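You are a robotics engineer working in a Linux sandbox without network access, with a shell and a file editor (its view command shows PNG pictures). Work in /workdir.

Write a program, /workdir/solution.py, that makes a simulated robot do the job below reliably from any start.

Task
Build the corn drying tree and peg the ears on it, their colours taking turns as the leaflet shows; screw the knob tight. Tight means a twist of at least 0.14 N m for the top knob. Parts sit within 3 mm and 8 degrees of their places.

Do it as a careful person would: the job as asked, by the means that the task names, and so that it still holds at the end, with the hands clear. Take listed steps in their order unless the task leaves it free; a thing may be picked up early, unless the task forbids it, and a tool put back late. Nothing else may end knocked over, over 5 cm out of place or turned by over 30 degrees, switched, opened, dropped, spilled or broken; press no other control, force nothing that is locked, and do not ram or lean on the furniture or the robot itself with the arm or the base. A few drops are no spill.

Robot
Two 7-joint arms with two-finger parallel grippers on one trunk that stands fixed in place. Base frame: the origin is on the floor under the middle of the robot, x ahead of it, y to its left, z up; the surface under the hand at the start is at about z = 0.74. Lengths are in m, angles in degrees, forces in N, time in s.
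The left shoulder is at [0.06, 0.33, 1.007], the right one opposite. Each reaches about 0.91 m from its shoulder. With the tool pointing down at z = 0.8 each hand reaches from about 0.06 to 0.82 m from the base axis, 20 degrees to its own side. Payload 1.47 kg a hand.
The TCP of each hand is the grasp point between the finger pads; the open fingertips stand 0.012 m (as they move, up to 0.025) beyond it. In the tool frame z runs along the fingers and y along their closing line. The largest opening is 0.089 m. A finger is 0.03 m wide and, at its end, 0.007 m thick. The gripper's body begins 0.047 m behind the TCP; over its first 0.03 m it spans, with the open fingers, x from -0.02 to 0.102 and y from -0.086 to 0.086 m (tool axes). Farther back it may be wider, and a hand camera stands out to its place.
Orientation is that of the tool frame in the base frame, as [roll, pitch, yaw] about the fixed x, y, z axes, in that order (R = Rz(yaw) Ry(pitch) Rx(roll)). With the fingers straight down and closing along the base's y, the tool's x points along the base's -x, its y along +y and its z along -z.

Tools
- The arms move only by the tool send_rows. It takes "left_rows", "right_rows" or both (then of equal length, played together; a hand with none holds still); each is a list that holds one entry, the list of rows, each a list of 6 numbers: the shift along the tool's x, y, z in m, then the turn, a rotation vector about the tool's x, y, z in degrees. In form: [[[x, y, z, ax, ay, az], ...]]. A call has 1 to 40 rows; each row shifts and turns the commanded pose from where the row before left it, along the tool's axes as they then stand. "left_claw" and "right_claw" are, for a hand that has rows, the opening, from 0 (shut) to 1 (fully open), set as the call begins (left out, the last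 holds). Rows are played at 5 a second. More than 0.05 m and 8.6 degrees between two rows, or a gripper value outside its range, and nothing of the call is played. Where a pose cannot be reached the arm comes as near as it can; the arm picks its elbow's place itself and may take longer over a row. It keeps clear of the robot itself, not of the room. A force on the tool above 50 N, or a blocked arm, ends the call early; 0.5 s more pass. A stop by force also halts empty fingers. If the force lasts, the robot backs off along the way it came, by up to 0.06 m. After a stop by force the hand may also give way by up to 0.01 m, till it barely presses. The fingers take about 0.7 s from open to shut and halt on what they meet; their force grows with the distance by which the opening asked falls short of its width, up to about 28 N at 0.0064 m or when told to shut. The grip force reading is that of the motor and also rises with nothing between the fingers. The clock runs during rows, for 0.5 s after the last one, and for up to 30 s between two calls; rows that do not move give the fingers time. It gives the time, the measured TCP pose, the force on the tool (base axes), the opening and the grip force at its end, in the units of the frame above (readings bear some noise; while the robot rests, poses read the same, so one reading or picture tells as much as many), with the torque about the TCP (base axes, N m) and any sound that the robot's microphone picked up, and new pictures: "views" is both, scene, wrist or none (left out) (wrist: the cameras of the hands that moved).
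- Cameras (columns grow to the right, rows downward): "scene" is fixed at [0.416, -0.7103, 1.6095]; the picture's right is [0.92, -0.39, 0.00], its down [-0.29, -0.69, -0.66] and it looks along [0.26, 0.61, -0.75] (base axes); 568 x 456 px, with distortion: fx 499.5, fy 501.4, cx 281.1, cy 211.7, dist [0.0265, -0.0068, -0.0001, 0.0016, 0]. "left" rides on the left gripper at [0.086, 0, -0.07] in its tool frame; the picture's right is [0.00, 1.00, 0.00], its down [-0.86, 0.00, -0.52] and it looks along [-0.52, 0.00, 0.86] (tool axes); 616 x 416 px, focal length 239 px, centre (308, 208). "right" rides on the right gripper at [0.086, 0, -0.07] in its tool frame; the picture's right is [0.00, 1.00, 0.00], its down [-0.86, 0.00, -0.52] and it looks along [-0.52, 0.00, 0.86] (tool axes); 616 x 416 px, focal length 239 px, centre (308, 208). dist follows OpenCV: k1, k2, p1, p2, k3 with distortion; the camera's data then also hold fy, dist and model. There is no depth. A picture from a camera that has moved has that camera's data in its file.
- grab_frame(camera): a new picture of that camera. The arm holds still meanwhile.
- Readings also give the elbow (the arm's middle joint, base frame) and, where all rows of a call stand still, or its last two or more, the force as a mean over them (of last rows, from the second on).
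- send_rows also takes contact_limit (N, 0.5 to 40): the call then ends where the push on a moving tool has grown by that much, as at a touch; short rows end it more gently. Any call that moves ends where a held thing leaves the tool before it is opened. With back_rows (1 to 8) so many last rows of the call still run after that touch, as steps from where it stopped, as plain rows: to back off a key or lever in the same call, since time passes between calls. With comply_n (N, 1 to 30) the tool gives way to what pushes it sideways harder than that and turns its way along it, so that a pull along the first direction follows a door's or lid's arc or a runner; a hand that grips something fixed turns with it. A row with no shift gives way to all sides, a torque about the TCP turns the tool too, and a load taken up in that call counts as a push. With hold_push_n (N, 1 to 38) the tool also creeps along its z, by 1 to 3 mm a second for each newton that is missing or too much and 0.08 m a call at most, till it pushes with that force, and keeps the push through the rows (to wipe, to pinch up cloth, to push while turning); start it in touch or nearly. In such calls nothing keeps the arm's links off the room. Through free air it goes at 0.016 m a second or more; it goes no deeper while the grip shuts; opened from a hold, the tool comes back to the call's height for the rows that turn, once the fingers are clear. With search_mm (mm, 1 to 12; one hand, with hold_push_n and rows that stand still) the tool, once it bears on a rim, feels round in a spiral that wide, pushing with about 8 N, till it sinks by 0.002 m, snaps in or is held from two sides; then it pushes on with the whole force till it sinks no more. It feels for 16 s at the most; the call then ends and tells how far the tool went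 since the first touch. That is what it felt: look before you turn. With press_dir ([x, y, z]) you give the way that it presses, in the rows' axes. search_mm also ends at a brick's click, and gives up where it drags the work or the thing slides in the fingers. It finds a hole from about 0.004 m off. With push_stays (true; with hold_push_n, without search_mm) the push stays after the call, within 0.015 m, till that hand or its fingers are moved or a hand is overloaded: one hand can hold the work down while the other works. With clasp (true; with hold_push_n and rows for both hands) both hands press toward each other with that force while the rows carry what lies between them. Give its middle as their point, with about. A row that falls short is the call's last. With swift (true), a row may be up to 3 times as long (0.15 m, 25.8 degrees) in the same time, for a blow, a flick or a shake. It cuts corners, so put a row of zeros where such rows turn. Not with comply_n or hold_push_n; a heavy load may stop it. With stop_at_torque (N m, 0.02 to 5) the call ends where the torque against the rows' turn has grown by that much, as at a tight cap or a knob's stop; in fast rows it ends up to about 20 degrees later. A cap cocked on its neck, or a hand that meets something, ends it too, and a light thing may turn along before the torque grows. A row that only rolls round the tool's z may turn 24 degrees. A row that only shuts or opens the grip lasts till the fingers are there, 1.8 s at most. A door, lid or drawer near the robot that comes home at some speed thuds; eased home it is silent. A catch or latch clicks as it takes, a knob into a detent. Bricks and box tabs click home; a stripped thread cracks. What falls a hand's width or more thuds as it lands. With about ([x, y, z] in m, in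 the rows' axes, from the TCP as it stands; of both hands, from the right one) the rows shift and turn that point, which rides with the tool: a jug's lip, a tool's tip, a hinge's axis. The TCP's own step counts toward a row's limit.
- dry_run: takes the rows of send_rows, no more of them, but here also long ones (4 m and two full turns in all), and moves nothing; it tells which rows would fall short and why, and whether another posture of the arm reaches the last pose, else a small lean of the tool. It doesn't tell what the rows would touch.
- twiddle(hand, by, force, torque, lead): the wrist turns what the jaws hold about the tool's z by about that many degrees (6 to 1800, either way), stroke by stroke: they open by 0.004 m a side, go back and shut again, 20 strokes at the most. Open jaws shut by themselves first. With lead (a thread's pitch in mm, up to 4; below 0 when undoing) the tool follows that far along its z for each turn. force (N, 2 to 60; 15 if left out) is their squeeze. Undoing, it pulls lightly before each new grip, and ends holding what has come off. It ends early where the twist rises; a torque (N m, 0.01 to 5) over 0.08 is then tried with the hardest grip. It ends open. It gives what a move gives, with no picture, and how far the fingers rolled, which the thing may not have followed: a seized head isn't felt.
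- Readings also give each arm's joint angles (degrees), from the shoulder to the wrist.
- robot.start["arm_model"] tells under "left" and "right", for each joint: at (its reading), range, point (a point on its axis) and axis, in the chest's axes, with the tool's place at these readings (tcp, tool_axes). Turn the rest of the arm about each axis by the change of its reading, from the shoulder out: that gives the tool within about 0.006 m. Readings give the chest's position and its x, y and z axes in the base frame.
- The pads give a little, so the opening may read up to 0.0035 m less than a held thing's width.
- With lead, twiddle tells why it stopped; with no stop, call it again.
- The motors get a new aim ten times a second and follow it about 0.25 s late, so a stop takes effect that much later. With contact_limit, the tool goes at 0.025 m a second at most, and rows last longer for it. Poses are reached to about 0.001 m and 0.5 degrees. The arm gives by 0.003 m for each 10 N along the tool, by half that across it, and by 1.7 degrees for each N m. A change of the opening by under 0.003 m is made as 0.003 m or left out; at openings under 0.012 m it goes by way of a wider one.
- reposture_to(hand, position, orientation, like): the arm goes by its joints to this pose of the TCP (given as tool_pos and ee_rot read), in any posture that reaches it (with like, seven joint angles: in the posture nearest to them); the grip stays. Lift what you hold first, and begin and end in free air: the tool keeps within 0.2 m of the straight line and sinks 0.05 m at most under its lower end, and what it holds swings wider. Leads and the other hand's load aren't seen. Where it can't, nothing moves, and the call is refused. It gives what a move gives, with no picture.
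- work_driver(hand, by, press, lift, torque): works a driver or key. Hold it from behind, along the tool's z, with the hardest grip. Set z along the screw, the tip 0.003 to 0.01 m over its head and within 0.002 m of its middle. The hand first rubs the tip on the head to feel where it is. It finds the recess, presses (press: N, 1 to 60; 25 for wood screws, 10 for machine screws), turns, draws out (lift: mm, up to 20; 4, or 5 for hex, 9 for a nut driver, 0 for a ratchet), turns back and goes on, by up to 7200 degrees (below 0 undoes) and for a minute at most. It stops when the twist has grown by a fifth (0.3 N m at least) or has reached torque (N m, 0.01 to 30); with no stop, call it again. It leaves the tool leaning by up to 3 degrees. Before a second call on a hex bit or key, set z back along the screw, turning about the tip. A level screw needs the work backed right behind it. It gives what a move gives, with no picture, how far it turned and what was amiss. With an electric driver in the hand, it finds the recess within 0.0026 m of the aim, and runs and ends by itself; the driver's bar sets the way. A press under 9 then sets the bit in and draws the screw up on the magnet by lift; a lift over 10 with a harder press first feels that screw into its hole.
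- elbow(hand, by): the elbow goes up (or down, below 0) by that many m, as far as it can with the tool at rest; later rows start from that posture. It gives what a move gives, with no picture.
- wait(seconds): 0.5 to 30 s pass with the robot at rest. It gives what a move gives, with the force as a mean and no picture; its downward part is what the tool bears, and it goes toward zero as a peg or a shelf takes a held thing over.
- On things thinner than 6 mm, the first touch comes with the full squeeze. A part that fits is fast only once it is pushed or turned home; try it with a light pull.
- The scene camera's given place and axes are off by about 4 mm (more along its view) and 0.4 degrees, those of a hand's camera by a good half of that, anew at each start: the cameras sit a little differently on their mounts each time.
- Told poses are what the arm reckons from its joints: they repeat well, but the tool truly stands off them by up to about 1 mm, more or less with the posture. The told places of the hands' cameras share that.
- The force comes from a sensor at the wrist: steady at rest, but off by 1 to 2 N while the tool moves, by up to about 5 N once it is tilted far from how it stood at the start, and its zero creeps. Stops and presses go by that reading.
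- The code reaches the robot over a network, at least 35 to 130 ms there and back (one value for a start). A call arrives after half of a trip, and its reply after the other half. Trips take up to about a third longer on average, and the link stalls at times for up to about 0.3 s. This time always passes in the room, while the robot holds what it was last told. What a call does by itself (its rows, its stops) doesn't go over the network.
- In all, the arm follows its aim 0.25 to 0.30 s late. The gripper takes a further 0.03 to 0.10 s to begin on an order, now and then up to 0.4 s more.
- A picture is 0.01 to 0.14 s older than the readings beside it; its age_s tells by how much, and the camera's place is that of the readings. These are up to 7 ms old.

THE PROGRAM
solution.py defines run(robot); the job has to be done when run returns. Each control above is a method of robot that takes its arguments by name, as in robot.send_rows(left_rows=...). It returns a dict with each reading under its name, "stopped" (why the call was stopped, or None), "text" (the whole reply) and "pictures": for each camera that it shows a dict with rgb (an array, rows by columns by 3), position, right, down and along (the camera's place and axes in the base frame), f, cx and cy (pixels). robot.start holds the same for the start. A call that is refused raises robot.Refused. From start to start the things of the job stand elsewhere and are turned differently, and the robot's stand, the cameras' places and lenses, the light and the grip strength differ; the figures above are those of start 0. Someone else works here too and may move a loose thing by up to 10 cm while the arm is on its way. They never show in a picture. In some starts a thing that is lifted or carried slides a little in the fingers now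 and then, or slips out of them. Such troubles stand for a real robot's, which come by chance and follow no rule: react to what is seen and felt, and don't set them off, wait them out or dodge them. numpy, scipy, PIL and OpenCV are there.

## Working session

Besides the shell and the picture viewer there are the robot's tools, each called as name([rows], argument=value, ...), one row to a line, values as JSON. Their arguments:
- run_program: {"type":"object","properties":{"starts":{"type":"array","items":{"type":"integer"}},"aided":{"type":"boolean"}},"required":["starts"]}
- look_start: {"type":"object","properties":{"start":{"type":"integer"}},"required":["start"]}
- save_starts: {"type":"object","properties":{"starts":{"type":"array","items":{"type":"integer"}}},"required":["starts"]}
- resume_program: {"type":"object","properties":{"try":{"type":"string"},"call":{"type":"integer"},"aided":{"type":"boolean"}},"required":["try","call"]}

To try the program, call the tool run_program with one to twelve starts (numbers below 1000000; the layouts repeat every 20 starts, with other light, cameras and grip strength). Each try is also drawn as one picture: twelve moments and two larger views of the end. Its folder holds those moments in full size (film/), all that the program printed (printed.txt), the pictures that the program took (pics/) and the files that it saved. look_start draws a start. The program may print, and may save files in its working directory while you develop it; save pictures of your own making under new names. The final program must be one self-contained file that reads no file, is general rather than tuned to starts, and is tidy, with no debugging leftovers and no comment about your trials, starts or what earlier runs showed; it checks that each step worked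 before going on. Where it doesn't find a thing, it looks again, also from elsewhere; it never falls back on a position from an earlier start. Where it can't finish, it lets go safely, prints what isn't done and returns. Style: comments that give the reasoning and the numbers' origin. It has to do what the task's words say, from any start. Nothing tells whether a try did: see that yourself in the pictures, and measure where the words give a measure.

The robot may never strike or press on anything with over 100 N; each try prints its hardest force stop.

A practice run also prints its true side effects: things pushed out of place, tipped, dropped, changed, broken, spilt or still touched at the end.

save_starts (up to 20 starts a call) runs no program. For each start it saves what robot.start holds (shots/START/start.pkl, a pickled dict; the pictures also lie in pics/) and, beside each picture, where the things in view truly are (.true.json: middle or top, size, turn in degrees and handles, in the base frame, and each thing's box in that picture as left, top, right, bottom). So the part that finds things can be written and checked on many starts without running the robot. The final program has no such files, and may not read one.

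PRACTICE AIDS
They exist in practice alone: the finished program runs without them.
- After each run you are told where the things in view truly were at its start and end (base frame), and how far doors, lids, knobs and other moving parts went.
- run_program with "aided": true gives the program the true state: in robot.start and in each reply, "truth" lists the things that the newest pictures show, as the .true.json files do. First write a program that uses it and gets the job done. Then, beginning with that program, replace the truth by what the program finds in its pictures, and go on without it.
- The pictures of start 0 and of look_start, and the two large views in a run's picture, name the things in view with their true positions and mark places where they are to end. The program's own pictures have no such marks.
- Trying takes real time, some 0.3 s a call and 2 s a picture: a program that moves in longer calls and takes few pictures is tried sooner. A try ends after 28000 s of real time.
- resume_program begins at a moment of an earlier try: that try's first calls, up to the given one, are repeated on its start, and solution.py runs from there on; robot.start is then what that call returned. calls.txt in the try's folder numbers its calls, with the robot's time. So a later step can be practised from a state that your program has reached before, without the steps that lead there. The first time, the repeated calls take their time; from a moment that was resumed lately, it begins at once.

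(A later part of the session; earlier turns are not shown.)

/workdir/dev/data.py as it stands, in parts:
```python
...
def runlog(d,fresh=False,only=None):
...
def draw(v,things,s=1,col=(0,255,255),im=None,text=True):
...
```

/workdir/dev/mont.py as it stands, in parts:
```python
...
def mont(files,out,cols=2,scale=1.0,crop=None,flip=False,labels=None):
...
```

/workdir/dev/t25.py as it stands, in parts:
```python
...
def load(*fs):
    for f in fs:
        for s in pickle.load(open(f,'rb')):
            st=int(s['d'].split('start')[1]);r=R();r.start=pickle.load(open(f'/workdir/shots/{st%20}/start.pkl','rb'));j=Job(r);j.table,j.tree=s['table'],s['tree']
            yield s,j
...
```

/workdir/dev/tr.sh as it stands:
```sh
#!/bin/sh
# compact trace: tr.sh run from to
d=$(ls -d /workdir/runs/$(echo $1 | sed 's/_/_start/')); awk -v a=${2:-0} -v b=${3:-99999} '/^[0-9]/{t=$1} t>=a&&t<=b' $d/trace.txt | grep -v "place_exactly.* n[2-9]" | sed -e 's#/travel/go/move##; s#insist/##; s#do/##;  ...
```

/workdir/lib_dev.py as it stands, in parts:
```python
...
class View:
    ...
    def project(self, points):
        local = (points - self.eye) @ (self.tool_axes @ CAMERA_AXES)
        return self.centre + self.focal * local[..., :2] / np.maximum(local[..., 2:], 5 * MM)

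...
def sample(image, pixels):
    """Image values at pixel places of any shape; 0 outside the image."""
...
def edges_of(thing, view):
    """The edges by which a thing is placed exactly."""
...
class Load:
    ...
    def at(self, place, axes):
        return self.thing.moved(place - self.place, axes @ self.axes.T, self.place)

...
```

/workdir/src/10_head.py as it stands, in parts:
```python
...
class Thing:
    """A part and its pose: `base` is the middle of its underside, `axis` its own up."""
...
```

run_program(starts=[80,81,82,83,84,85,86,87,88,90], aided=true)

```text
start 80: the program ran to its end; ended at 500 s after 122 calls; force stops 0; side effects: none; picture: runs/012_start80/film.png
truly, at the start (base frame, m): drying tree foot middle [0.616, -0.098, 0.827], turned -176.0 degrees; short spacer middle [0.448, -0.064, 0.754], turned -91.0 degrees; large peg wheel middle [0.538, -0.357, 0.758], turned -91.0 degrees; yellow corn ear middle [0.78, 0.364, 0.772], turned 71.0 degrees; red corn ear middle [0.514, 0.212, 0.776], turned -110.0 degrees; yellow corn ear middle [0.781, 0.256, 0.772], turned 32.0 degrees; red corn ear middle [0.444, 0.369, 0.772], turned -14.0 degrees; yellow corn ear middle [0.462, 0.127, 0.776], turned 112.0 degrees; red corn ear middle [0.595, 0.22, 0.776], turned -90.0 degrees; yellow corn ear middle [0.627, 0.386, 0.772], turned 38.0 degrees; red corn ear middle [0.595, 0.154, 0.776], turned -90.0 degrees; long spacer middle [0.445, -0.177, 0.774], turned -91.0 degrees; small peg wheel middle [0.72, -0.36, 0.758], turned -91.0 degrees; purple corn ear middle [0.784, 0.196, 0.772], turned -3.0 degrees; cream corn ear middle [0.634, 0.295, 0.776], turned 119.0 degrees; purple corn ear middle [0.513, 0.278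, 0.776], turned -67.0 degrees
truly, at the end (base frame, m): drying tree foot middle [0.616, -0.098, 0.827], turned -176.0 degrees; short spacer middle [0.616, -0.098, 0.767], turned -115.0 degrees; large peg wheel middle [0.616, -0.098, 0.792], turned -65.0 degrees; yellow corn ear middle [0.78, 0.364, 0.772], turned 71.0 degrees; red corn ear middle [0.514, 0.212, 0.776], turned -110.0 degrees; yellow corn ear middle [0.781, 0.256, 0.772], turned 32.0 degrees; red corn ear middle [0.444, 0.369, 0.772], turned -14.0 degrees; yellow corn ear middle [0.462, 0.127, 0.776], turned 112.0 degrees; red corn ear middle [0.595, 0.22, 0.776], turned -90.0 degrees; yellow corn ear middle [0.627, 0.386, 0.772], turned 38.0 degrees; red corn ear middle [0.595, 0.154, 0.776], turned -90.0 degrees; long spacer middle [0.616, -0.098, 0.834], turned -56.0 degrees; small peg wheel middle [0.636, -0.178, 0.797], turned -69.0 degrees; purple corn ear middle [0.784, 0.196, 0.772], turned -3.0 degrees; cream corn ear middle [0.634, 0.295, 0.776], turned 119.0 degrees; purple corn ear middle [0.513, 0.278, 0.776], turned -67.0 degrees
DROP short spacer [ 0.62 -0.1   0.97] 63.0
Mishap: dev
DROP large wheel [ 0.6  -0.17  0.96] 108.0
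Mishap: dev
DROP long spacer [ 0.5  -0.15  0.9 ] 178.0
Mishap: dev
DROP small wheel [ 0.63 -0.13  0.97] 249.8
Mishap: dev
Mishap: no small wheel is to be seen
Mishap: no small wheel is to be seen
Not done: still to go on the tree: yellow ear, yellow ear, yellow ear, yellow ear, red ear, red ear, red ear, red ear, small wheel, washer, knob, purple ear, purple ear, purple ear, cream ear, cream ear, cream ear.
Not done: the knob is not tight.
real 798 cpu 176 pics 72

start 81: the program ran to its end; ended at 213 s after 58 calls; force stops 0; side effects: none; picture: runs/012_start81/film.png
truly, at the start (base frame, m): drying tree foot middle [0.68, 0.007, 0.827], turned 148.0 degrees; short spacer middle [0.498, 0.063, 0.754], turned -86.0 degrees; large peg wheel middle [0.593, -0.279, 0.758], turned -90.0 degrees; yellow corn ear middle [0.775, 0.386, 0.776], turned -90.0 degrees; red corn ear middle [0.626, 0.319, 0.776], turned 145.0 degrees; yellow corn ear middle [0.71, 0.32, 0.776], turned -90.0 degrees; red corn ear middle [0.471, 0.476, 0.772], turned -1.0 degrees; yellow corn ear middle [0.515, 0.254, 0.776], turned -90.0 degrees; red corn ear middle [0.816, 0.452, 0.772], turned -130.0 degrees; yellow corn ear middle [0.68, 0.463, 0.772], turned 134.0 degrees; red corn ear middle [0.645, 0.254, 0.776], turned -90.0 degrees; long spacer middle [0.505, -0.05, 0.774], turned -86.0 degrees; small peg wheel middle [0.775, -0.277, 0.758], turned -90.0 degrees; purple corn ear middle [0.774, 0.292, 0.776], turned -3.0 degrees; cream corn ear middle [0.645, 0.386, 0.776], turned -90.0 degrees; purple corn ear middle [0.535, 0.398, 0.776], turned -142.0 degrees
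truly, at the end (base frame, m): drying tree foot middle [0.652, -0.031, 0.827], turned 149.0 degrees; short spacer middle [0.652, -0.031, 0.767], turned -77.0 degrees; large peg wheel middle [0.628, -0.114, 0.768], turned -47.0 degrees; yellow corn ear middle [0.775, 0.386, 0.776], turned -90.0 degrees; red corn ear middle [0.626, 0.319, 0.776], turned 145.0 degrees; yellow corn ear middle [0.71, 0.32, 0.776], turned -90.0 degrees; red corn ear middle [0.471, 0.476, 0.772], turned -1.0 degrees; yellow corn ear middle [0.515, 0.254, 0.776], turned -90.0 degrees; red corn ear middle [0.816, 0.452, 0.772], turned -130.0 degrees; yellow corn ear middle [0.68, 0.463, 0.772], turned 134.0 degrees; red corn ear middle [0.645, 0.254, 0.776], turned -90.0 degrees; long spacer middle [0.505, -0.05, 0.774], turned -86.0 degrees; small peg wheel middle [0.775, -0.277, 0.758], turned -90.0 degrees; purple corn ear middle [0.774, 0.292, 0.776], turned -3.0 degrees; cream corn ear middle [0.645, 0.386, 0.776], turned -90.0 degrees; purple corn ear middle [0.535, 0.398, 0.776], turned -142.0 degrees
DROP short spacer [ 0.65 -0.03  0.97] 81.6
Mishap: dev
DROP large wheel [ 0.65 -0.06  0.98] 126.0
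Mishap: dev
Mishap: the fingers met something beside the large wheel
Mishap: the fingers met something beside the large wheel
Not done: still to go on the tree: large wheel, yellow ear, yellow ear, yellow ear, yellow ear, red ear, red ear, red ear, red ear, long spacer, small wheel, washer, knob, purple ear, purple ear, purple ear, cream ear, cream ear, cream ear.
Not done: the knob is not tight.
real 318 cpu 52 pics 33

start 82: the program ran to its end; ended at 359 s after 94 calls; force stops 0; side effects: none; picture: runs/012_start82/film.png
truly, at the start (base frame, m): drying tree foot middle [0.571, -0.033, 0.827], turned -98.0 degrees; short spacer middle [0.338, -0.045, 0.754], turned -92.0 degrees; large peg wheel middle [0.439, -0.341, 0.758], turned -89.0 degrees; yellow corn ear middle [0.625, 0.286, 0.776], turned -90.0 degrees; red corn ear middle [0.416, 0.232, 0.776], turned -63.0 degrees; yellow corn ear middle [0.681, 0.257, 0.772], turned 25.0 degrees; red corn ear middle [0.408, 0.36, 0.772], turned -78.0 degrees; yellow corn ear middle [0.379, 0.136, 0.776], turned -176.0 degrees; red corn ear middle [0.685, 0.319, 0.772], turned 9.0 degrees; yellow corn ear middle [0.567, 0.4, 0.772], turned -139.0 degrees; red corn ear middle [0.495, 0.154, 0.776], turned -90.0 degrees; long spacer middle [0.333, -0.157, 0.774], turned -92.0 degrees; small peg wheel middle [0.621, -0.339, 0.758], turned -89.0 degrees; purple corn ear middle [0.614, 0.17, 0.776], turned 65.0 degrees; cream corn ear middle [0.568, 0.246, 0.776], turned 134.0 degrees; purple corn ear middle [0.47, 0.365, 0.772], turned 101.0 degrees
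truly, at the end (base frame, m): drying tree foot middle [0.571, -0.033, 0.827], turned -98.0 degrees; short spacer middle [0.571, -0.033, 0.767], turned -87.0 degrees; large peg wheel middle [0.571, -0.033, 0.791], turned -60.0 degrees; yellow corn ear middle [0.625, 0.286, 0.776], turned -90.0 degrees; red corn ear middle [0.416, 0.232, 0.776], turned -63.0 degrees; yellow corn ear middle [0.681, 0.257, 0.772], turned 25.0 degrees; red corn ear middle [0.408, 0.36, 0.772], turned -78.0 degrees; yellow corn ear middle [0.379, 0.136, 0.776], turned -176.0 degrees; red corn ear middle [0.685, 0.319, 0.772], turned 9.0 degrees; yellow corn ear middle [0.567, 0.4, 0.772], turned -139.0 degrees; red corn ear middle [0.495, 0.154, 0.776], turned -90.0 degrees; long spacer middle [0.57, -0.033, 0.833], turned -108.0 degrees; small peg wheel middle [0.571, -0.032, 0.877], turned -29.0 degrees; purple corn ear middle [0.614, 0.17, 0.776], turned 65.0 degrees; cream corn ear middle [0.568, 0.246, 0.776], turned 134.0 degrees; purple corn ear middle [0.47, 0.365, 0.772], turned 101.0 degrees
DROP long spacer [ 0.39 -0.13  0.89] 115.1
Mishap: dev
DROP washer [ 0.57 -0.03  0.97] 254.7
Mishap: dev
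Mishap: the fingers met something beside the washer
Mishap: the washer is no longer where it was
Not done: still to go on the tree: yellow ear, yellow ear, yellow ear, yellow ear, red ear, red ear, red ear, red ear, washer, knob, purple ear, purple ear, purple ear, cream ear, cream ear, cream ear.
Not done: the knob is not tight.
real 600 cpu 104 pics 45

start 83: the program ran to its end; ended at 642 s after 160 calls; force stops 0; side effects: none; picture: runs/012_start83/film.png
truly, at the start (base frame, m): drying tree foot middle [0.502, 0.068, 0.827], turned -70.0 degrees; short spacer middle [0.304, 0.065, 0.754], turned -91.0 degrees; large peg wheel middle [0.388, -0.26, 0.758], turned -90.0 degrees; yellow corn ear middle [0.586, 0.401, 0.776], turned -37.0 degrees; red corn ear middle [0.312, 0.477, 0.772], turned -66.0 degrees; yellow corn ear middle [0.596, 0.458, 0.772], turned 56.0 degrees; red corn ear middle [0.337, 0.396, 0.776], turned 115.0 degrees; yellow corn ear middle [0.315, 0.254, 0.776], turned -90.0 degrees; red corn ear middle [0.445, 0.32, 0.776], turned -90.0 degrees; yellow corn ear middle [0.501, 0.464, 0.772], turned 93.0 degrees; red corn ear middle [0.365, 0.227, 0.776], turned -157.0 degrees; long spacer middle [0.301, -0.047, 0.774], turned -91.0 degrees; small peg wheel middle [0.57, -0.26, 0.758], turned -90.0 degrees; purple corn ear middle [0.554, 0.293, 0.776], turned 121.0 degrees; cream corn ear middle [0.445, 0.386, 0.776], turned -90.0 degrees; purple corn ear middle [0.398, 0.343, 0.776], turned -72.0 degrees
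truly, at the end (base frame, m): drying tree foot middle [0.502, 0.068, 0.827], turned -70.0 degrees; large peg wheel middle [0.502, 0.068, 0.791], turned -62.0 degrees; yellow corn ear middle [0.586, 0.401, 0.776], turned -37.0 degrees; red corn ear middle [0.312, 0.477, 0.772], turned -66.0 degrees; yellow corn ear middle [0.596, 0.458, 0.772], turned 56.0 degrees; red corn ear middle [0.337, 0.396, 0.776], turned 115.0 degrees; yellow corn ear middle [0.315, 0.254, 0.776], turned -90.0 degrees; red corn ear middle [0.445, 0.32, 0.776], turned -90.0 degrees; yellow corn ear middle [0.501, 0.464, 0.772], turned 93.0 degrees; red corn ear middle [0.365, 0.227, 0.776], turned -157.0 degrees; long spacer middle [0.503, 0.068, 0.833], turned -168.0 degrees; small peg wheel middle [0.503, 0.069, 0.877], turned -61.0 degrees; purple corn ear middle [0.554, 0.293, 0.776], turned 121.0 degrees; cream corn ear middle [0.445, 0.386, 0.776], turned -90.0 degrees; purple corn ear middle [0.398, 0.343, 0.776], turned -72.0 degrees; cream corn ear middle [0.429, 0.458, 0.772], turned -162.0 degrees
DROP long spacer [0.44 0.03 0.95] 106.1
Mishap: dev
DROP washer [0.43 0.05 0.93] 272.6
Mishap: dev
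DROP knob [0.37 0.11 0.89] 432.5
Mishap: dev
Not done: still to go on the tree: yellow ear, yellow ear, yellow ear, yellow ear, red ear, red ear, red ear, red ear, purple ear, purple ear, purple ear, cream ear, cream ear, cream ear.
real 1226 cpu 95 pics 57

start 84: the program ran to its end; ended at 163 s after 30 calls; force stops 0; side effects: none; picture: runs/012_start84/film.png
truly, at the start (base frame, m): drying tree foot middle [0.606, -0.058, 0.827], turned -2.0 degrees; short spacer middle [0.41, 0.032, 0.754], turned -93.0 degrees; large peg wheel middle [0.488, -0.319, 0.758], turned -93.0 degrees; yellow corn ear middle [0.657, 0.271, 0.776], turned 18.0 degrees; red corn ear middle [0.437, 0.429, 0.772], turned -17.0 degrees; yellow corn ear middle [0.668, 0.361, 0.776], turned -62.0 degrees; red corn ear middle [0.489, 0.398, 0.772], turned 91.0 degrees; yellow corn ear middle [0.415, 0.204, 0.776], turned -90.0 degrees; red corn ear middle [0.545, 0.27, 0.776], turned -90.0 degrees; yellow corn ear middle [0.548, 0.427, 0.772], turned -70.0 degrees; red corn ear middle [0.545, 0.204, 0.776], turned -90.0 degrees; long spacer middle [0.405, -0.081, 0.774], turned -93.0 degrees; small peg wheel middle [0.67, -0.328, 0.758], turned -93.0 degrees; purple corn ear middle [0.73, 0.279, 0.772], turned 141.0 degrees; cream corn ear middle [0.545, 0.336, 0.776], turned -90.0 degrees; purple corn ear middle [0.4, 0.297, 0.776], turned 73.0 degrees
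truly, at the end (base frame, m): drying tree foot middle [0.606, -0.058, 0.827], turned -2.0 degrees; short spacer middle [0.591, -0.049, 0.767], turned -78.0 degrees; large peg wheel middle [0.488, -0.319, 0.758], turned -93.0 degrees; yellow corn ear middle [0.657, 0.271, 0.776], turned 18.0 degrees; red corn ear middle [0.437, 0.429, 0.772], turned -17.0 degrees; yellow corn ear middle [0.668, 0.361, 0.776], turned -62.0 degrees; red corn ear middle [0.489, 0.398, 0.772], turned 91.0 degrees; yellow corn ear middle [0.415, 0.204, 0.776], turned -90.0 degrees; red corn ear middle [0.545, 0.27, 0.776], turned -90.0 degrees; yellow corn ear middle [0.548, 0.427, 0.772], turned -70.0 degrees; red corn ear middle [0.545, 0.204, 0.776], turned -90.0 degrees; long spacer middle [0.405, -0.081, 0.774], turned -93.0 degrees; small peg wheel middle [0.67, -0.328, 0.758], turned -93.0 degrees; purple corn ear middle [0.73, 0.279, 0.772], turned 141.0 degrees; cream corn ear middle [0.545, 0.336, 0.776], turned -90.0 degrees; purple corn ear middle [0.4, 0.297, 0.776], turned 73.0 degrees
DROP short spacer [ 0.6  -0.06  0.97] 61.0
Mishap: dev
Mishap: no short spacer can be taken
Mishap: no short spacer can be taken
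Not done: still to go on the tree: short spacer, large wheel, yellow ear, yellow ear, yellow ear, yellow ear, red ear, red ear, red ear, red ear, long spacer, small wheel, washer, knob, purple ear, purple ear, purple ear, cream ear, cream ear, cream ear.
Not done: the knob is not tight.
real 341 cpu 84 pics 21

start 85: the program ran to its end; ended at 540 s after 137 calls; force stops 0; side effects: none; picture: runs/012_start85/film.png
truly, at the start (base frame, m): drying tree foot middle [0.641, -0.04, 0.827], turned -86.0 degrees; short spacer middle [0.396, 0.04, 0.754], turned -83.0 degrees; large peg wheel middle [0.488, -0.31, 0.758], turned -90.0 degrees; yellow corn ear middle [0.675, 0.336, 0.776], turned -90.0 degrees; red corn ear middle [0.443, 0.43, 0.772], turned 117.0 degrees; yellow corn ear middle [0.621, 0.229, 0.776], turned -156.0 degrees; red corn ear middle [0.364, 0.369, 0.772], turned -123.0 degrees; yellow corn ear middle [0.662, 0.178, 0.776], turned 107.0 degrees; red corn ear middle [0.726, 0.337, 0.772], turned 59.0 degrees; yellow corn ear middle [0.599, 0.355, 0.776], turned -47.0 degrees; red corn ear middle [0.545, 0.204, 0.776], turned -90.0 degrees; long spacer middle [0.411, -0.072, 0.774], turned -83.0 degrees; small peg wheel middle [0.67, -0.31, 0.758], turned -90.0 degrees; purple corn ear middle [0.675, 0.27, 0.776], turned -90.0 degrees; cream corn ear middle [0.571, 0.444, 0.772], turned -111.0 degrees; purple corn ear middle [0.508, 0.267, 0.776], turned -84.0 degrees
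truly, at the end (base frame, m): drying tree foot middle [0.642, -0.04, 0.827], turned -86.0 degrees; short spacer middle [0.642, -0.04, 0.767], turned -83.0 degrees; large peg wheel middle [0.642, -0.04, 0.791], turned -43.0 degrees; yellow corn ear middle [0.675, 0.336, 0.776], turned -90.0 degrees; red corn ear middle [0.443, 0.43, 0.772], turned 117.0 degrees; yellow corn ear middle [0.621, 0.229, 0.776], turned -156.0 degrees; red corn ear middle [0.364, 0.369, 0.772], turned -123.0 degrees; yellow corn ear middle [0.662, 0.178, 0.776], turned 107.0 degrees; red corn ear middle [0.726, 0.337, 0.772], turned 59.0 degrees; yellow corn ear middle [0.599, 0.355, 0.776], turned -47.0 degrees; red corn ear middle [0.545, 0.204, 0.776], turned -90.0 degrees; long spacer middle [0.642, -0.04, 0.833], turned 76.0 degrees; small peg wheel middle [0.642, -0.04, 0.877], turned -70.0 degrees; purple corn ear middle [0.675, 0.27, 0.776], turned -90.0 degrees; cream corn ear middle [0.571, 0.444, 0.772], turned -111.0 degrees; purple corn ear middle [0.508, 0.267, 0.776], turned -84.0 degrees
DROP short spacer [0.48 0.01 0.89] 58.6
Mishap: dev
DROP long spacer [ 0.57 -0.05  0.95] 155.6
Mishap: dev
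Mishap: the fingers met something beside the long spacer
DROP small wheel [ 0.65 -0.18  0.93] 332.3
Mishap: dev
DROP washer [ 0.58 -0.03  0.94] 395.6
Mishap: dev
Mishap: no washer can be taken
Mishap: no washer can be taken
Not done: still to go on the tree: yellow ear, yellow ear, yellow ear, yellow ear, red ear, red ear, red ear, red ear, washer, knob, purple ear, purple ear, purple ear, cream ear, cream ear, cream ear.
Not done: the knob is not tight.
real 845 cpu 174 pics 76

start 86: the program ran to its end; ended at 500 s after 134 calls; force stops 0; side effects: none; picture: runs/012_start86/film.png
truly, at the start (base frame, m): drying tree foot middle [0.599, 0.049, 0.827], turned -94.0 degrees; short spacer middle [0.36, 0.039, 0.754], turned -86.0 degrees; large peg wheel middle [0.438, -0.31, 0.758], turned -90.0 degrees; yellow corn ear middle [0.497, 0.251, 0.776], turned -161.0 degrees; red corn ear middle [0.37, 0.252, 0.776], turned -80.0 degrees; yellow corn ear middle [0.667, 0.395, 0.772], turned 128.0 degrees; red corn ear middle [0.474, 0.426, 0.772], turned -73.0 degrees; yellow corn ear middle [0.365, 0.204, 0.776], turned -90.0 degrees; red corn ear middle [0.679, 0.254, 0.772], turned -154.0 degrees; yellow corn ear middle [0.56, 0.336, 0.776], turned -90.0 degrees; red corn ear middle [0.495, 0.204, 0.776], turned -90.0 degrees; long spacer middle [0.369, -0.074, 0.774], turned -86.0 degrees; small peg wheel middle [0.62, -0.31, 0.758], turned -90.0 degrees; purple corn ear middle [0.592, 0.412, 0.772], turned -35.0 degrees; cream corn ear middle [0.495, 0.336, 0.776], turned -90.0 degrees; purple corn ear middle [0.406, 0.31, 0.776], turned -106.0 degrees
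truly, at the end (base frame, m): drying tree foot middle [0.599, 0.049, 0.827], turned -94.0 degrees; short spacer middle [0.599, 0.05, 0.767], turned 86.0 degrees; large peg wheel middle [0.599, 0.049, 0.791], turned -55.0 degrees; yellow corn ear middle [0.497, 0.251, 0.776], turned -161.0 degrees; red corn ear middle [0.37, 0.252, 0.776], turned -80.0 degrees; yellow corn ear middle [0.667, 0.395, 0.772], turned 128.0 degrees; red corn ear middle [0.474, 0.426, 0.772], turned -73.0 degrees; yellow corn ear middle [0.365, 0.204, 0.776], turned -90.0 degrees; red corn ear middle [0.679, 0.254, 0.772], turned -154.0 degrees; yellow corn ear middle [0.56, 0.336, 0.776], turned -90.0 degrees; red corn ear middle [0.495, 0.204, 0.776], turned -90.0 degrees; long spacer middle [0.599, 0.049, 0.833], turned 92.0 degrees; small peg wheel middle [0.599, 0.049, 0.877], turned -25.0 degrees; purple corn ear middle [0.592, 0.412, 0.772], turned -35.0 degrees; cream corn ear middle [0.495, 0.336, 0.776], turned -90.0 degrees; purple corn ear middle [0.406, 0.31, 0.776], turned -106.0 degrees
DROP short spacer [0.6  0.05 0.97] 59.0
Mishap: dev
Mishap: the right hand was stopped: stopped in row 5 (right hand): the held thing left the tool; the commanded pose is now the measured one
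DROP long spacer [0.6  0.05 0.98] 248.8
Mishap: dev
DROP washer [0.56 0.04 0.95] 435.5
Mishap: dev
Mishap: no washer can be taken
Mishap: no washer can be taken
Not done: still to go on the tree: yellow ear, yellow ear, yellow ear, yellow ear, red ear, red ear, red ear, red ear, washer, knob, purple ear, purple ear, purple ear, cream ear, cream ear, cream ear.
Not done: the knob is not tight.
real 775 cpu 145 pics 64

start 87: the program ran to its end; ended at 245 s after 55 calls; force stops 0; side effects: none; picture: runs/012_start87/film.png
truly, at the start (base frame, m): drying tree foot middle [0.562, 0.094, 0.827], turned 175.0 degrees; short spacer middle [0.403, 0.034, 0.754], turned -96.0 degrees; large peg wheel middle [0.488, -0.26, 0.758], turned -90.0 degrees; yellow corn ear middle [0.734, 0.461, 0.772], turned 164.0 degrees; red corn ear middle [0.428, 0.337, 0.776], turned 166.0 degrees; yellow corn ear middle [0.638, 0.337, 0.776], turned 99.0 degrees; red corn ear middle [0.383, 0.457, 0.772], turned -7.0 degrees; yellow corn ear middle [0.415, 0.254, 0.776], turned -90.0 degrees; red corn ear middle [0.545, 0.32, 0.776], turned -90.0 degrees; yellow corn ear middle [0.602, 0.41, 0.776], turned -59.0 degrees; red corn ear middle [0.674, 0.23, 0.776], turned 38.0 degrees; long spacer middle [0.391, -0.079, 0.774], turned -96.0 degrees; small peg wheel middle [0.67, -0.26, 0.758], turned -90.0 degrees; purple corn ear middle [0.687, 0.369, 0.776], turned 88.0 degrees; cream corn ear middle [0.595, 0.49, 0.772], turned -74.0 degrees; purple corn ear middle [0.481, 0.466, 0.772], turned 116.0 degrees
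truly, at the end (base frame, m): drying tree foot middle [0.562, 0.094, 0.827], turned 175.0 degrees; short spacer middle [0.562, 0.094, 0.767], turned -90.0 degrees; large peg wheel middle [0.563, 0.094, 0.791], turned -64.0 degrees; yellow corn ear middle [0.734, 0.461, 0.772], turned 164.0 degrees; red corn ear middle [0.428, 0.337, 0.776], turned 166.0 degrees; yellow corn ear middle [0.638, 0.337, 0.776], turned 99.0 degrees; red corn ear middle [0.383, 0.457, 0.772], turned -7.0 degrees; yellow corn ear middle [0.415, 0.254, 0.776], turned -90.0 degrees; red corn ear middle [0.545, 0.32, 0.776], turned -90.0 degrees; yellow corn ear middle [0.602, 0.41, 0.776], turned -59.0 degrees; red corn ear middle [0.674, 0.23, 0.776], turned 38.0 degrees; long spacer middle [0.451, -0.005, 0.753], turned 162.0 degrees; small peg wheel middle [0.67, -0.26, 0.758], turned -90.0 degrees; purple corn ear middle [0.687, 0.369, 0.776], turned 88.0 degrees; cream corn ear middle [0.595, 0.49, 0.772], turned -74.0 degrees; purple corn ear middle [0.481, 0.466, 0.772], turned 116.0 degrees
DROP long spacer [0.56 0.09 0.98] 113.9
Mishap: dev
Mishap: the fingers met something beside the long spacer
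Mishap: the fingers met something beside the long spacer
Not done: still to go on the tree: yellow ear, yellow ear, yellow ear, yellow ear, red ear, red ear, red ear, red ear, long spacer, small wheel, washer, knob, purple ear, purple ear, purple ear, cream ear, cream ear, cream ear.
Not done: the knob is not tight.
real 435 cpu 82 pics 29

start 88: the program ran to its end; ended at 280 s after 50 calls; force stops 0; side effects: none; picture: runs/012_start88/film.png
truly, at the start (base frame, m): drying tree foot middle [0.515, -0.109, 0.827], turned -108.0 degrees; short spacer middle [0.345, -0.038, 0.754], turned -93.0 degrees; large peg wheel middle [0.438, -0.36, 0.758], turned -90.0 degrees; yellow corn ear middle [0.625, 0.258, 0.776], turned -21.0 degrees; red corn ear middle [0.434, 0.349, 0.772], turned -45.0 degrees; yellow corn ear middle [0.606, 0.364, 0.772], turned -103.0 degrees; red corn ear middle [0.328, 0.345, 0.772], turned 91.0 degrees; yellow corn ear middle [0.365, 0.154, 0.776], turned -90.0 degrees; red corn ear middle [0.495, 0.22, 0.776], turned -90.0 degrees; yellow corn ear middle [0.566, 0.267, 0.776], turned -176.0 degrees; red corn ear middle [0.519, 0.147, 0.776], turned -91.0 degrees; long spacer middle [0.339, -0.15, 0.774], turned -93.0 degrees; small peg wheel middle [0.62, -0.36, 0.758], turned -90.0 degrees; purple corn ear middle [0.61, 0.195, 0.776], turned 174.0 degrees; cream corn ear middle [0.542, 0.357, 0.772], turned 98.0 degrees; purple corn ear middle [0.45, 0.237, 0.776], turned -81.0 degrees
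truly, at the end (base frame, m): drying tree foot middle [0.515, -0.109, 0.827], turned -108.0 degrees; short spacer middle [0.395, -0.105, 0.753], turned 89.0 degrees; large peg wheel middle [0.438, -0.36, 0.758], turned -90.0 degrees; yellow corn ear middle [0.625, 0.258, 0.776], turned -21.0 degrees; red corn ear middle [0.434, 0.349, 0.772], turned -45.0 degrees; yellow corn ear middle [0.606, 0.364, 0.772], turned -103.0 degrees; red corn ear middle [0.328, 0.345, 0.772], turned 91.0 degrees; yellow corn ear middle [0.365, 0.154, 0.776], turned -90.0 degrees; red corn ear middle [0.495, 0.22, 0.776], turned -90.0 degrees; yellow corn ear middle [0.566, 0.267, 0.776], turned -176.0 degrees; red corn ear middle [0.519, 0.147, 0.776], turned -91.0 degrees; long spacer middle [0.341, -0.149, 0.774], turned -93.0 degrees; small peg wheel middle [0.62, -0.36, 0.758], turned -90.0 degrees; purple corn ear middle [0.61, 0.195, 0.776], turned 174.0 degrees; cream corn ear middle [0.542, 0.357, 0.772], turned 98.0 degrees; purple corn ear middle [0.45, 0.237, 0.776], turned -81.0 degrees
DROP short spacer [ 0.45 -0.08  0.93] 61.9
Mishap: dev
Mishap: the short spacer is no longer where it was
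Mishap: the fingers did not close on the short spacer
Not done: still to go on the tree: short spacer, large wheel, yellow ear, yellow ear, yellow ear, yellow ear, red ear, red ear, red ear, red ear, long spacer, small wheel, washer, knob, purple ear, purple ear, purple ear, cream ear, cream ear, cream ear.
Not done: the knob is not tight.
real 730 cpu 269 pics 35

start 90: the program ran to its end; ended at 331 s after 67 calls; force stops 0; side effects: none; picture: runs/012_start90/film.png
truly, at the start (base frame, m): drying tree foot middle [0.593, 0.016, 0.827], turned 48.0 degrees; short spacer middle [0.408, 0.077, 0.754], turned -92.0 degrees; large peg wheel middle [0.49, -0.273, 0.758], turned -91.0 degrees; yellow corn ear middle [0.735, 0.271, 0.772], turned -153.0 degrees; red corn ear middle [0.481, 0.468, 0.772], turned -42.0 degrees; yellow corn ear middle [0.61, 0.32, 0.776], turned -90.0 degrees; red corn ear middle [0.455, 0.374, 0.776], turned 120.0 degrees; yellow corn ear middle [0.415, 0.254, 0.776], turned -90.0 degrees; red corn ear middle [0.545, 0.32, 0.776], turned -90.0 degrees; yellow corn ear middle [0.61, 0.386, 0.776], turned -90.0 degrees; red corn ear middle [0.661, 0.24, 0.776], turned -163.0 degrees; long spacer middle [0.404, -0.036, 0.774], turned -92.0 degrees; small peg wheel middle [0.672, -0.275, 0.758], turned -91.0 degrees; purple corn ear middle [0.7, 0.458, 0.772], turned 97.0 degrees; cream corn ear middle [0.572, 0.492, 0.772], turned 4.0 degrees; purple corn ear middle [0.525, 0.37, 0.776], turned 171.0 degrees
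truly, at the end (base frame, m): drying tree foot middle [0.593, 0.016, 0.827], turned 48.0 degrees; short spacer middle [0.594, 0.015, 0.767], turned -90.0 degrees; large peg wheel middle [0.593, 0.016, 0.792], turned -75.0 degrees; yellow corn ear middle [0.735, 0.271, 0.772], turned -153.0 degrees; red corn ear middle [0.481, 0.468, 0.772], turned -42.0 degrees; yellow corn ear middle [0.61, 0.32, 0.776], turned -90.0 degrees; red corn ear middle [0.455, 0.374, 0.776], turned 120.0 degrees; yellow corn ear middle [0.415, 0.254, 0.776], turned -90.0 degrees; red corn ear middle [0.545, 0.32, 0.776], turned -90.0 degrees; yellow corn ear middle [0.61, 0.386, 0.776], turned -90.0 degrees; red corn ear middle [0.661, 0.24, 0.776], turned -163.0 degrees; long spacer middle [0.497, -0.01, 0.81], turned -84.0 degrees; small peg wheel middle [0.672, -0.275, 0.758], turned -91.0 degrees; purple corn ear middle [0.7, 0.458, 0.772], turned 97.0 degrees; cream corn ear middle [0.572, 0.492, 0.772], turned 4.0 degrees; purple corn ear middle [0.525, 0.37, 0.776], turned 171.0 degrees
DROP long spacer [0.56 0.01 0.96] 116.5
Mishap: dev
Mishap: no long spacer is to be seen
Mishap: the long spacer is no longer where it was
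Not done: still to go on the tree: yellow ear, yellow ear, yellow ear, yellow ear, red ear, red ear, red ear, red ear, long spacer, small wheel, washer, knob, purple ear, purple ear, purple ear, cream ear, cream ear, cream ear.
Not done: the knob is not tight.
real 794 cpu 256 pics 40
```

```bash
cd /workdir && cat dev/show.py dev/f.sh; for r in 82 85 86 87 88; do echo == $r; grep -E "^##|fit place_exactly (washer|long spacer|short spacer)" runs/012_start$r/trace.txt | tail -n 14 | grep -v "Not done\|real" | cut -c1-130; done
```

```text
# show.py out cols scale R  run:idx[,idx..] ...   (R=0 full picture; else crop radius round the fit chosen by idx.k)
from data import *
out,cols,s,R=sys.argv[1],int(sys.argv[2]),float(sys.argv[3]),int(sys.argv[4]);ims=[];lab=[]
for a in sys.argv[5:]:
    d,ix=a.split(':');ix=[(int(i.split('.')[0]),int(i.split('.')[1]) if '.' in i else None) for i in ix.split(',')]
    V=runlog(d.replace('_','_start') if 'start' not in d else d,only=[i for i,_ in ix])
    for i,k in ix:
        v=V[i];F=[Thing(**b) for _,b in v.e['fits']];v.rgb=(255*(v.rgb/255)**0.8).astype(np.uint8)
        im=draw(v,F if k is None else [F[k]],s,text=not R)
        if k is not None: im=draw(v,[edges_of(Thing(**v.e['fits'][k][0]),v)[::3]],s,(255,0,255),im)
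        if R:
            c=((v.project(F[k or 0].middle) if F else np.array([308,290]))*s).astype(int);r=int(R*s);im=np.pad(im,((900,900),(900,900),(0,0)))[c[1]+900-r:c[1]+900+r,c[0]+900-r:c[0]+900+r]
        ims.append(im);lab.append(f'{d}:{i} {v.e["who"][:14]}'+(f' {F[k].score:.2f}' if k is not None else ''))
mont(ims,f'/workdir/v/{out}.png',cols,1,labels=lab)
#!/bin/sh
/workdir/dev/tr.sh $1 $2 $3 600 | sed -e 's/ q\[[^]]*\] e\[[^]]*\]//; s#add/put/##; s/stopped in row [0-9]* ([a-z]* hand): //' | cut -c1-${4:-150}
== 82
      fit place_exactly long spacer [ 334.5 -138.6  756.2] d[-0.3 -0.1 -0.8] ax[-33.  46.] yaw-9.0 s0.94 n1
      fit place_exactly long spacer [420.7 -94.4 740. ] d[-0.3 -0.4  0. ] ax[0. 0.] yaw1.5 s0.96 n1
      fit place_exactly washer [334.5 -99.9 744. ] d[1.3 1.1 0. ] ax[0. 0.] yaw0.0 s0.76 n1
## DROP washer [ 0.57 -0.03  0.97] 254.7
## Mishap: dev
      fit place_exactly washer [381.7 -38.2 749.7] d[-2.1 -0.9 -4. ] ax[-7.9 56.8] yaw-7.1 s0.85 n5
      fit place_exactly washer [383.7 -41.1 749.6] d[ 0.1  1.1 -0.1] ax[-9.8 56.4] yaw-5.1 s0.81 n1
## Mishap: the fingers met something beside the washer
      fit place_exactly washer [380.4 -30.3 740. ] d[-2.1  2.2  0. ] ax[0. 0.] yaw0.0 s0.51 n5
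      fit place_exactly washer [381.  -33.9 740. ] d[-3.4  0.4  0. ] ax[0. 0.] yaw0.0 s0.56 n1
## Mishap: the washer is no longer where it was
== 85
      fit place_exactly long spacer [510.4 -90.2 740. ] d[ 0.4 -0.2  0. ] ax[0. 0.] yaw0.1 s0.97 n1
## DROP small wheel [ 0.65 -0.18  0.93] 332.3
## Mishap: dev
      fit place_exactly washer [400.8 -13.9 744. ] d[0.8 1.1 0. ] ax[0. 0.] yaw0.0 s0.91 n6
      fit place_exactly washer [400.2 -13.7 744. ] d[1.4 1.2 0. ] ax[0. 0.] yaw0.0 s0.82 n1
## DROP washer [ 0.58 -0.03  0.94] 395.6
## Mishap: dev
      fit place_exactly washer [554. -11. 740.] d[1.5 1.5 0. ] ax[0. 0.] yaw0.0 s0.65 n12
## Mishap: no washer can be taken
      fit place_exactly washer [553.8 -10.9 740. ] d[1.3 1.6 0. ] ax[0. 0.] yaw0.0 s0.63 n12
## Mishap: no washer can be taken
== 86
      fit place_exactly washer [364.1 -17.5 744. ] d[ 1.6 -0.   0. ] ax[0. 0.] yaw0.0 s0.83 n5
      fit place_exactly long spacer [398.3  71.4 754.7] d[ 0.4 -0.  -0.3] ax[ 45.3 -35.1] yaw-7.8 s0.75 n1
      fit place_exactly long spacer [476.8  74.9 752.6] d[ 0.8 -0.1 -0.2] ax[-49.7  28.5] yaw-179.3 s0.95 n1
      fit place_exactly long spacer [449.   87.9 740. ] d[ 0.  -0.1  0. ] ax[0. 0.] yaw70.3 s0.73 n1
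      fit place_exactly washer [363.1 -17.6 744. ] d[ 1.1 -0.1  0. ] ax[0. 0.] yaw0.0 s0.76 n1
## DROP washer [0.56 0.04 0.95] 435.5
## Mishap: dev
      fit place_exactly washer [503.5  21.5 751.7] d[ 1. -1. -2.] ax[57.1  3.8] yaw3.8 s0.67 n6
## Mishap: no washer can be taken
      fit place_exactly washer [503.4  20.5 749.9] d[ 0.9 -2.  -3.8] ax[57.2  2.7] yaw2.7 s0.67 n6
## Mishap: no washer can be taken
== 87
      fit place_exactly long spacer [390.8 -78.4 744. ] d[-0.2 -0.2  0. ] ax[0. 0.] yaw0.0 s0.97 n1
## DROP long spacer [0.56 0.09 0.98] 113.9
## Mishap: dev
      fit place_exactly long spacer [459.7  23.7 753.8] d[ 1.9 -0.2 -0.9] ax[-18.1 -54.3] yaw-3.5 s0.81 n6
      fit place_exactly washer [396.4 -21.8 744. ] d[1.4 0.7 0. ] ax[0. 0.] yaw0.0 s0.94 n6
      fit place_exactly long spacer [461.2  24.1 753.2] d[ 0.5  0.3 -0.7] ax[-18.1 -54.4] yaw-3.4 s0.79 n1
## Mishap: the fingers met something beside the long spacer
      fit place_exactly long spacer [459.4  24.  753.5] d[ 1.7 -0.  -1.2] ax[-17.8 -54.5] yaw-3.1 s0.83 n6
      fit place_exactly washer [396.3 -21.8 744. ] d[1.3 0.7 0. ] ax[0. 0.] yaw0.0 s0.94 n6
      fit place_exactly long spacer [461.4  24.3 753.4] d[ 0.9  0.4 -0.1] ax[-18.1 -54.4] yaw-3.4 s0.78 n1
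## Mishap: the fingers met something beside the long spacer
== 88
      fit place_exactly washer [342.1 -92.9 744. ] d[ 2.1 -0.4  0. ] ax[0. 0.] yaw0.0 s0.83 n10
      fit place_exactly short spacer [379.8 -77.2 757.1] d[-0.4  0.4  1.6] ax[ 29.4 -48. ] yaw2.0 s0.50 n1
## Mishap: the short spacer is no longer where it was
      fit place_exactly short spacer [318.1 326.9 754.9] d[ 0.5 -2.8  0.1] ax[-14.5 -55.4] yaw0.3 s0.43 n3
      fit place_exactly long spacer [ 339.1 -149.6  744. ] d[1.6 0.4 0. ] ax[0. 0.] yaw0.0 s0.98 n4
      fit place_exactly washer [342.8 -92.5 744. ] d[ 2.8 -0.   0. ] ax[0. 0.] yaw0.0 s0.78 n5
      fit place_exactly short spacer [380.6 -76.9 756.9] d[-1.9 -0.5  2.1] ax[ 31.7 -47.8] yaw3.5 s0.54 n10
      fit place_exactly long spacer [ 338.6 -149.8  744. ] d[1.1 0.2 0. ] ax[0. 0.] yaw0.0 s0.96 n9
      fit place_exactly washer [342.2 -92.8 744. ] d[ 2.2 -0.3  0. ] ax[0. 0.] yaw0.0 s0.83 n10
      fit place_exactly short spacer [380.5 -75.8 757.3] d[-0.2  1.1  0.5] ax[ 25.1 -51.4] yaw-3.9 s0.63 n1
## Mishap: the fingers did not close on the short spacer
```

```bash
cd /workdir && cat > dev/at.py <<'EOF'
# at.py out scale R  run:name:nth ...  crops round the nth (python index) place_exactly fit of that name: the last up to 3 views that show it
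from data import *
out,s,R=sys.argv[1],float(sys.argv[2]),int(sys.argv[3]);ims=[];lab=[]
for a in sys.argv[4:]:
    d,name,ns=a.split(':');dd=d.replace('_','_start');log=pickle.load(open(f'/workdir/runs/{dd}/log.pkl','rb'))
    F=[(i,Thing(**b)) for i,e in enumerate(log) for _,b in e['fits'] if name in Thing(**b).name and e['opening']>2*Thing(**b).radius+.005]
    for n in ns.split(','):
        i,t=F[int(n)];ix=[i] if log[i]['opening']<.088 else range(i-5,i+1)
        V=[v for v in runlog(dd,only=ix) if v and sample(v.clear,v.project(t.middle)[None])[0]>.5 or v and len(ix)==1]
        for v in sorted(V,key=lambda v:np.linalg.norm(v.eye-t.middle))[:1]:
            v.rgb=(255*(v.rgb/255)**0.8).astype(np.uint8);z=s*(1 if len(ix)==1 else 2)
            im=draw(v,[edges_of(t,v)[::2]],z,text=False);c=(v.project(t.middle)*z).astype(int);r=int(R*s)
            ims.append(np.pad(im,((900,900),(900,900),(0,0)))[c[1]+900-r:c[1]+900+r,c[0]+900-r:c[0]+900+r]);lab.append(f'{d}:{v.index} {t.score:.2f}')
mont(ims,f'/workdir/v/{out}.png',4,1,labels=lab)
EOF
cd dev; python3 at.py a 2 75 012_82:washer:-4,-3,-1 012_85:washer:-1 012_86:washer:-1 "012_87:long:-2,-1" 012_88:short:-2,-1 012_81:large:-1 012_84:short:-1 012_85:long:4
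```

```text
(no output)
```

View /workdir/v/a.png

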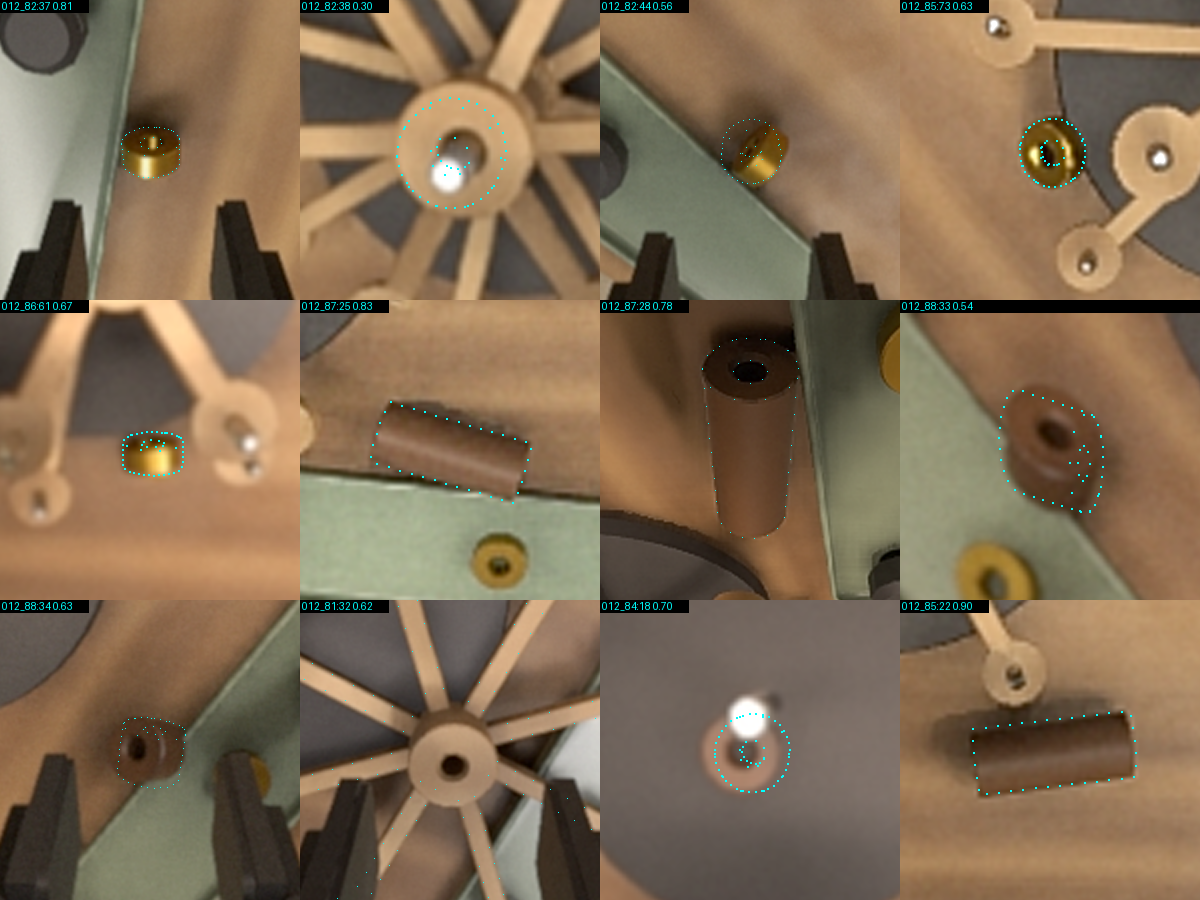

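```bash
cd /workdir && c(){ sed -e 's/ q\[[^]]*\] e\[[^]]*\]//; s#add/put/##; s/([a-z]* hand): //' | cut -c1-140; }; for r in 008_start30 010_start35 011_start65 011_start69 011_start74 012_start86; do echo == $r; grep -v "^ " runs/$r/trace.txt | grep -B1 -E "left the tool" | grep -v "_move1.*w3[0-9]" | c | head -8; done; for r in 82 85 87 81; do echo == $r; grep -v "^ " runs/012_start$r/trace.txt | grep -B1 "met something" | grep -v "^--\|^##" | c; done
```

```text
== 008_start30
286.1 l insist/add/pick/set_opening [403.7 -35.7 801.7] h-45 t0 w25.2 F[-0.5  0.2  0.8] Tz0.0  
287.8 l line_up/travel/go/move [428.4 -29.1 893.9] h-43 t0 w0.0 F[-0.6  0.5  0.4] Tz0.0 PIC39 stopped in row 4 the held thing left the tool;
## Mishap: the left hand was stopped: stopped in row 4 the held thing left the tool; the commanded pose is now the measured one
== 010_start35
88.5 r insist/add/pick/set_opening [ 538.8 -359.1  779.1] h0 t0 w32.0 F[-0.1  0.   0. ] Tz0.01  
90.7 r line_up/travel/go/move [ 571.8 -244.5  922.1] h12 t0 w0.0 F[-0.3  0.2  0.1] Tz0.0 PIC12 heard: thud | stopped in row 7 the held thing
## Mishap: the right hand was stopped: stopped in row 7 the held thing left the tool; the commanded pose is now the measured one
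== 011_start65
63.7 l lower/feel [642.1 -39.1 948.5] h-30 t13 w25.1 F[0.2 0.1 0.1] Tz-0.01  stopped in row 3 the force on the tool changed by as much as wa
70.2 l insist/lower [640.4 -39.2 908.1] h-30 t13 w8.0 F[-0.8 -1.1  0.5] Tz0.02  the left tool went since the first touch: [-0.0017, 0.0, -0.
--
520.3 r insist/add/pick/set_opening [403.  -15.2 770.1] h45 t0 w23.6 F[ 0.4 -0.4  0.4] Tz0.0  
521.6 r travel/go/_move1/move [421.7 -17.2 854.5] h44 t0 w0.0 F[ 0.4 -0.5  0. ] Tz0.0 PIC74 stopped in row 4 the held thing left the tool; t
## Mishap: the right hand was stopped: stopped in row 4 the held thing left the tool; the commanded pose is now the measured one
== 011_start69
491.7 r insist/add/pick/set_opening [ 450.1 -222.4  799.4] h-15 t0 w25.2 F[-0.3  0.4  0.1] Tz-0.01  stops so far: 2, the hardest at 133 N
493.2 r travel/go/_move1/move [ 468.  -210.6  891.5] h-10 t-0 w0.0 F[ 0.1  0.5 -0.2] Tz-0.01 PIC71 stops so far: 2, the hardest at 133 N | s
## Mishap: the right hand was stopped: stopped in row 4 the held thing left the tool; the commanded pose is now the measured one
--
605.8 r insist/add/pick/set_opening [ 642.5 -476.5  778.8] h-21 t-0 w30.8 F[0.1 0.1 0. ] Tz-0.01  stops so far: 2, the hardest at 133 N
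608.2 r travel/go/_move1/move [ 623.1 -320.1  914.7] h-4 t0 w0.0 F[ 0.   0.3 -0.3] Tz-0.01 PIC89 heard: thud | stops so far: 2, the hardest 
## Mishap: the right hand was stopped: stopped in row 8 the held thing left the tool; the commanded pose is now the measured one
== 011_start74
66.3 l insist/add/pick/set_opening [403.5  62.2 777.2] h-45 t0 w25.5 F[0.  0.1 0.2] Tz0.0  
68.9 l travel/go/_move1/move [589.4  15.6 975.5] h-30 t-0 w0.0 F[ 0.4 -0.1  0.3] Tz-0.01 PIC9 heard: thud | stopped in row 11 the held thing
## Mishap: the left hand was stopped: stopped in row 11 the held thing left the tool; the commanded pose is now the measured one
== 012_start86
178.0 r insist/add/pick/set_opening [ 438.9 -310.   778.5] h-0 t0 w31.8 F[-0.3 -0.1  0.1] Tz0.03  
179.5 r travel/go/_move1/move [ 452.7 -278.1  868. ] h4 t0 w0.0 F[ 0.3 -0.5 -0.2] Tz0.0 PIC22 stopped in row 5 the held thing left the tool;
## Mishap: the right hand was stopped: stopped in row 5 the held thing left the tool; the commanded pose is now the measured one
== 82
314.4 r bring_closer/pick/reach_down/feel [381.8 -25.1 774.6] h98 t-0 w33.2 F[-0.6 -0.1 -0.8] Tz0.0  stopped in row 18 the force on the tool
== 85
216.0 r bring_closer/pick/reach_down/feel [ 519.1 -106.1  795.4] h-83 t-32 w35.5 F[-0.5  0.2  0.5] Tz-0.03  stopped in row 14 the force on t
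== 87
174.4 l bring_closer/pick/reach_down/feel [451.6  -5.9 779.7] h-109 t-32 w35.6 F[-0.1  0.   1.6] Tz0.0  stopped in row 18 the force on the t
238.8 l bring_closer/pick/reach_down/feel [451.9  -6.9 780.4] h-108 t-32 w35.1 F[0.2 0.2 1.1] Tz0.0  stopped in row 18 the force on the tool
== 81
167.7 r add/pick/reach_down/feel [ 622.9 -113.   788.7] h-17 t12 w42.5 F[ 0.2 -0.1  0.3] Tz0.01  stopped in row 16 the force on the tool cha
209.5 r add/pick/reach_down/feel [ 623.9 -116.8  788.2] h28 t12 w41.6 F[-0.1  0.1  0.5] Tz0.0  stopped in row 16 the force on the tool chang
```

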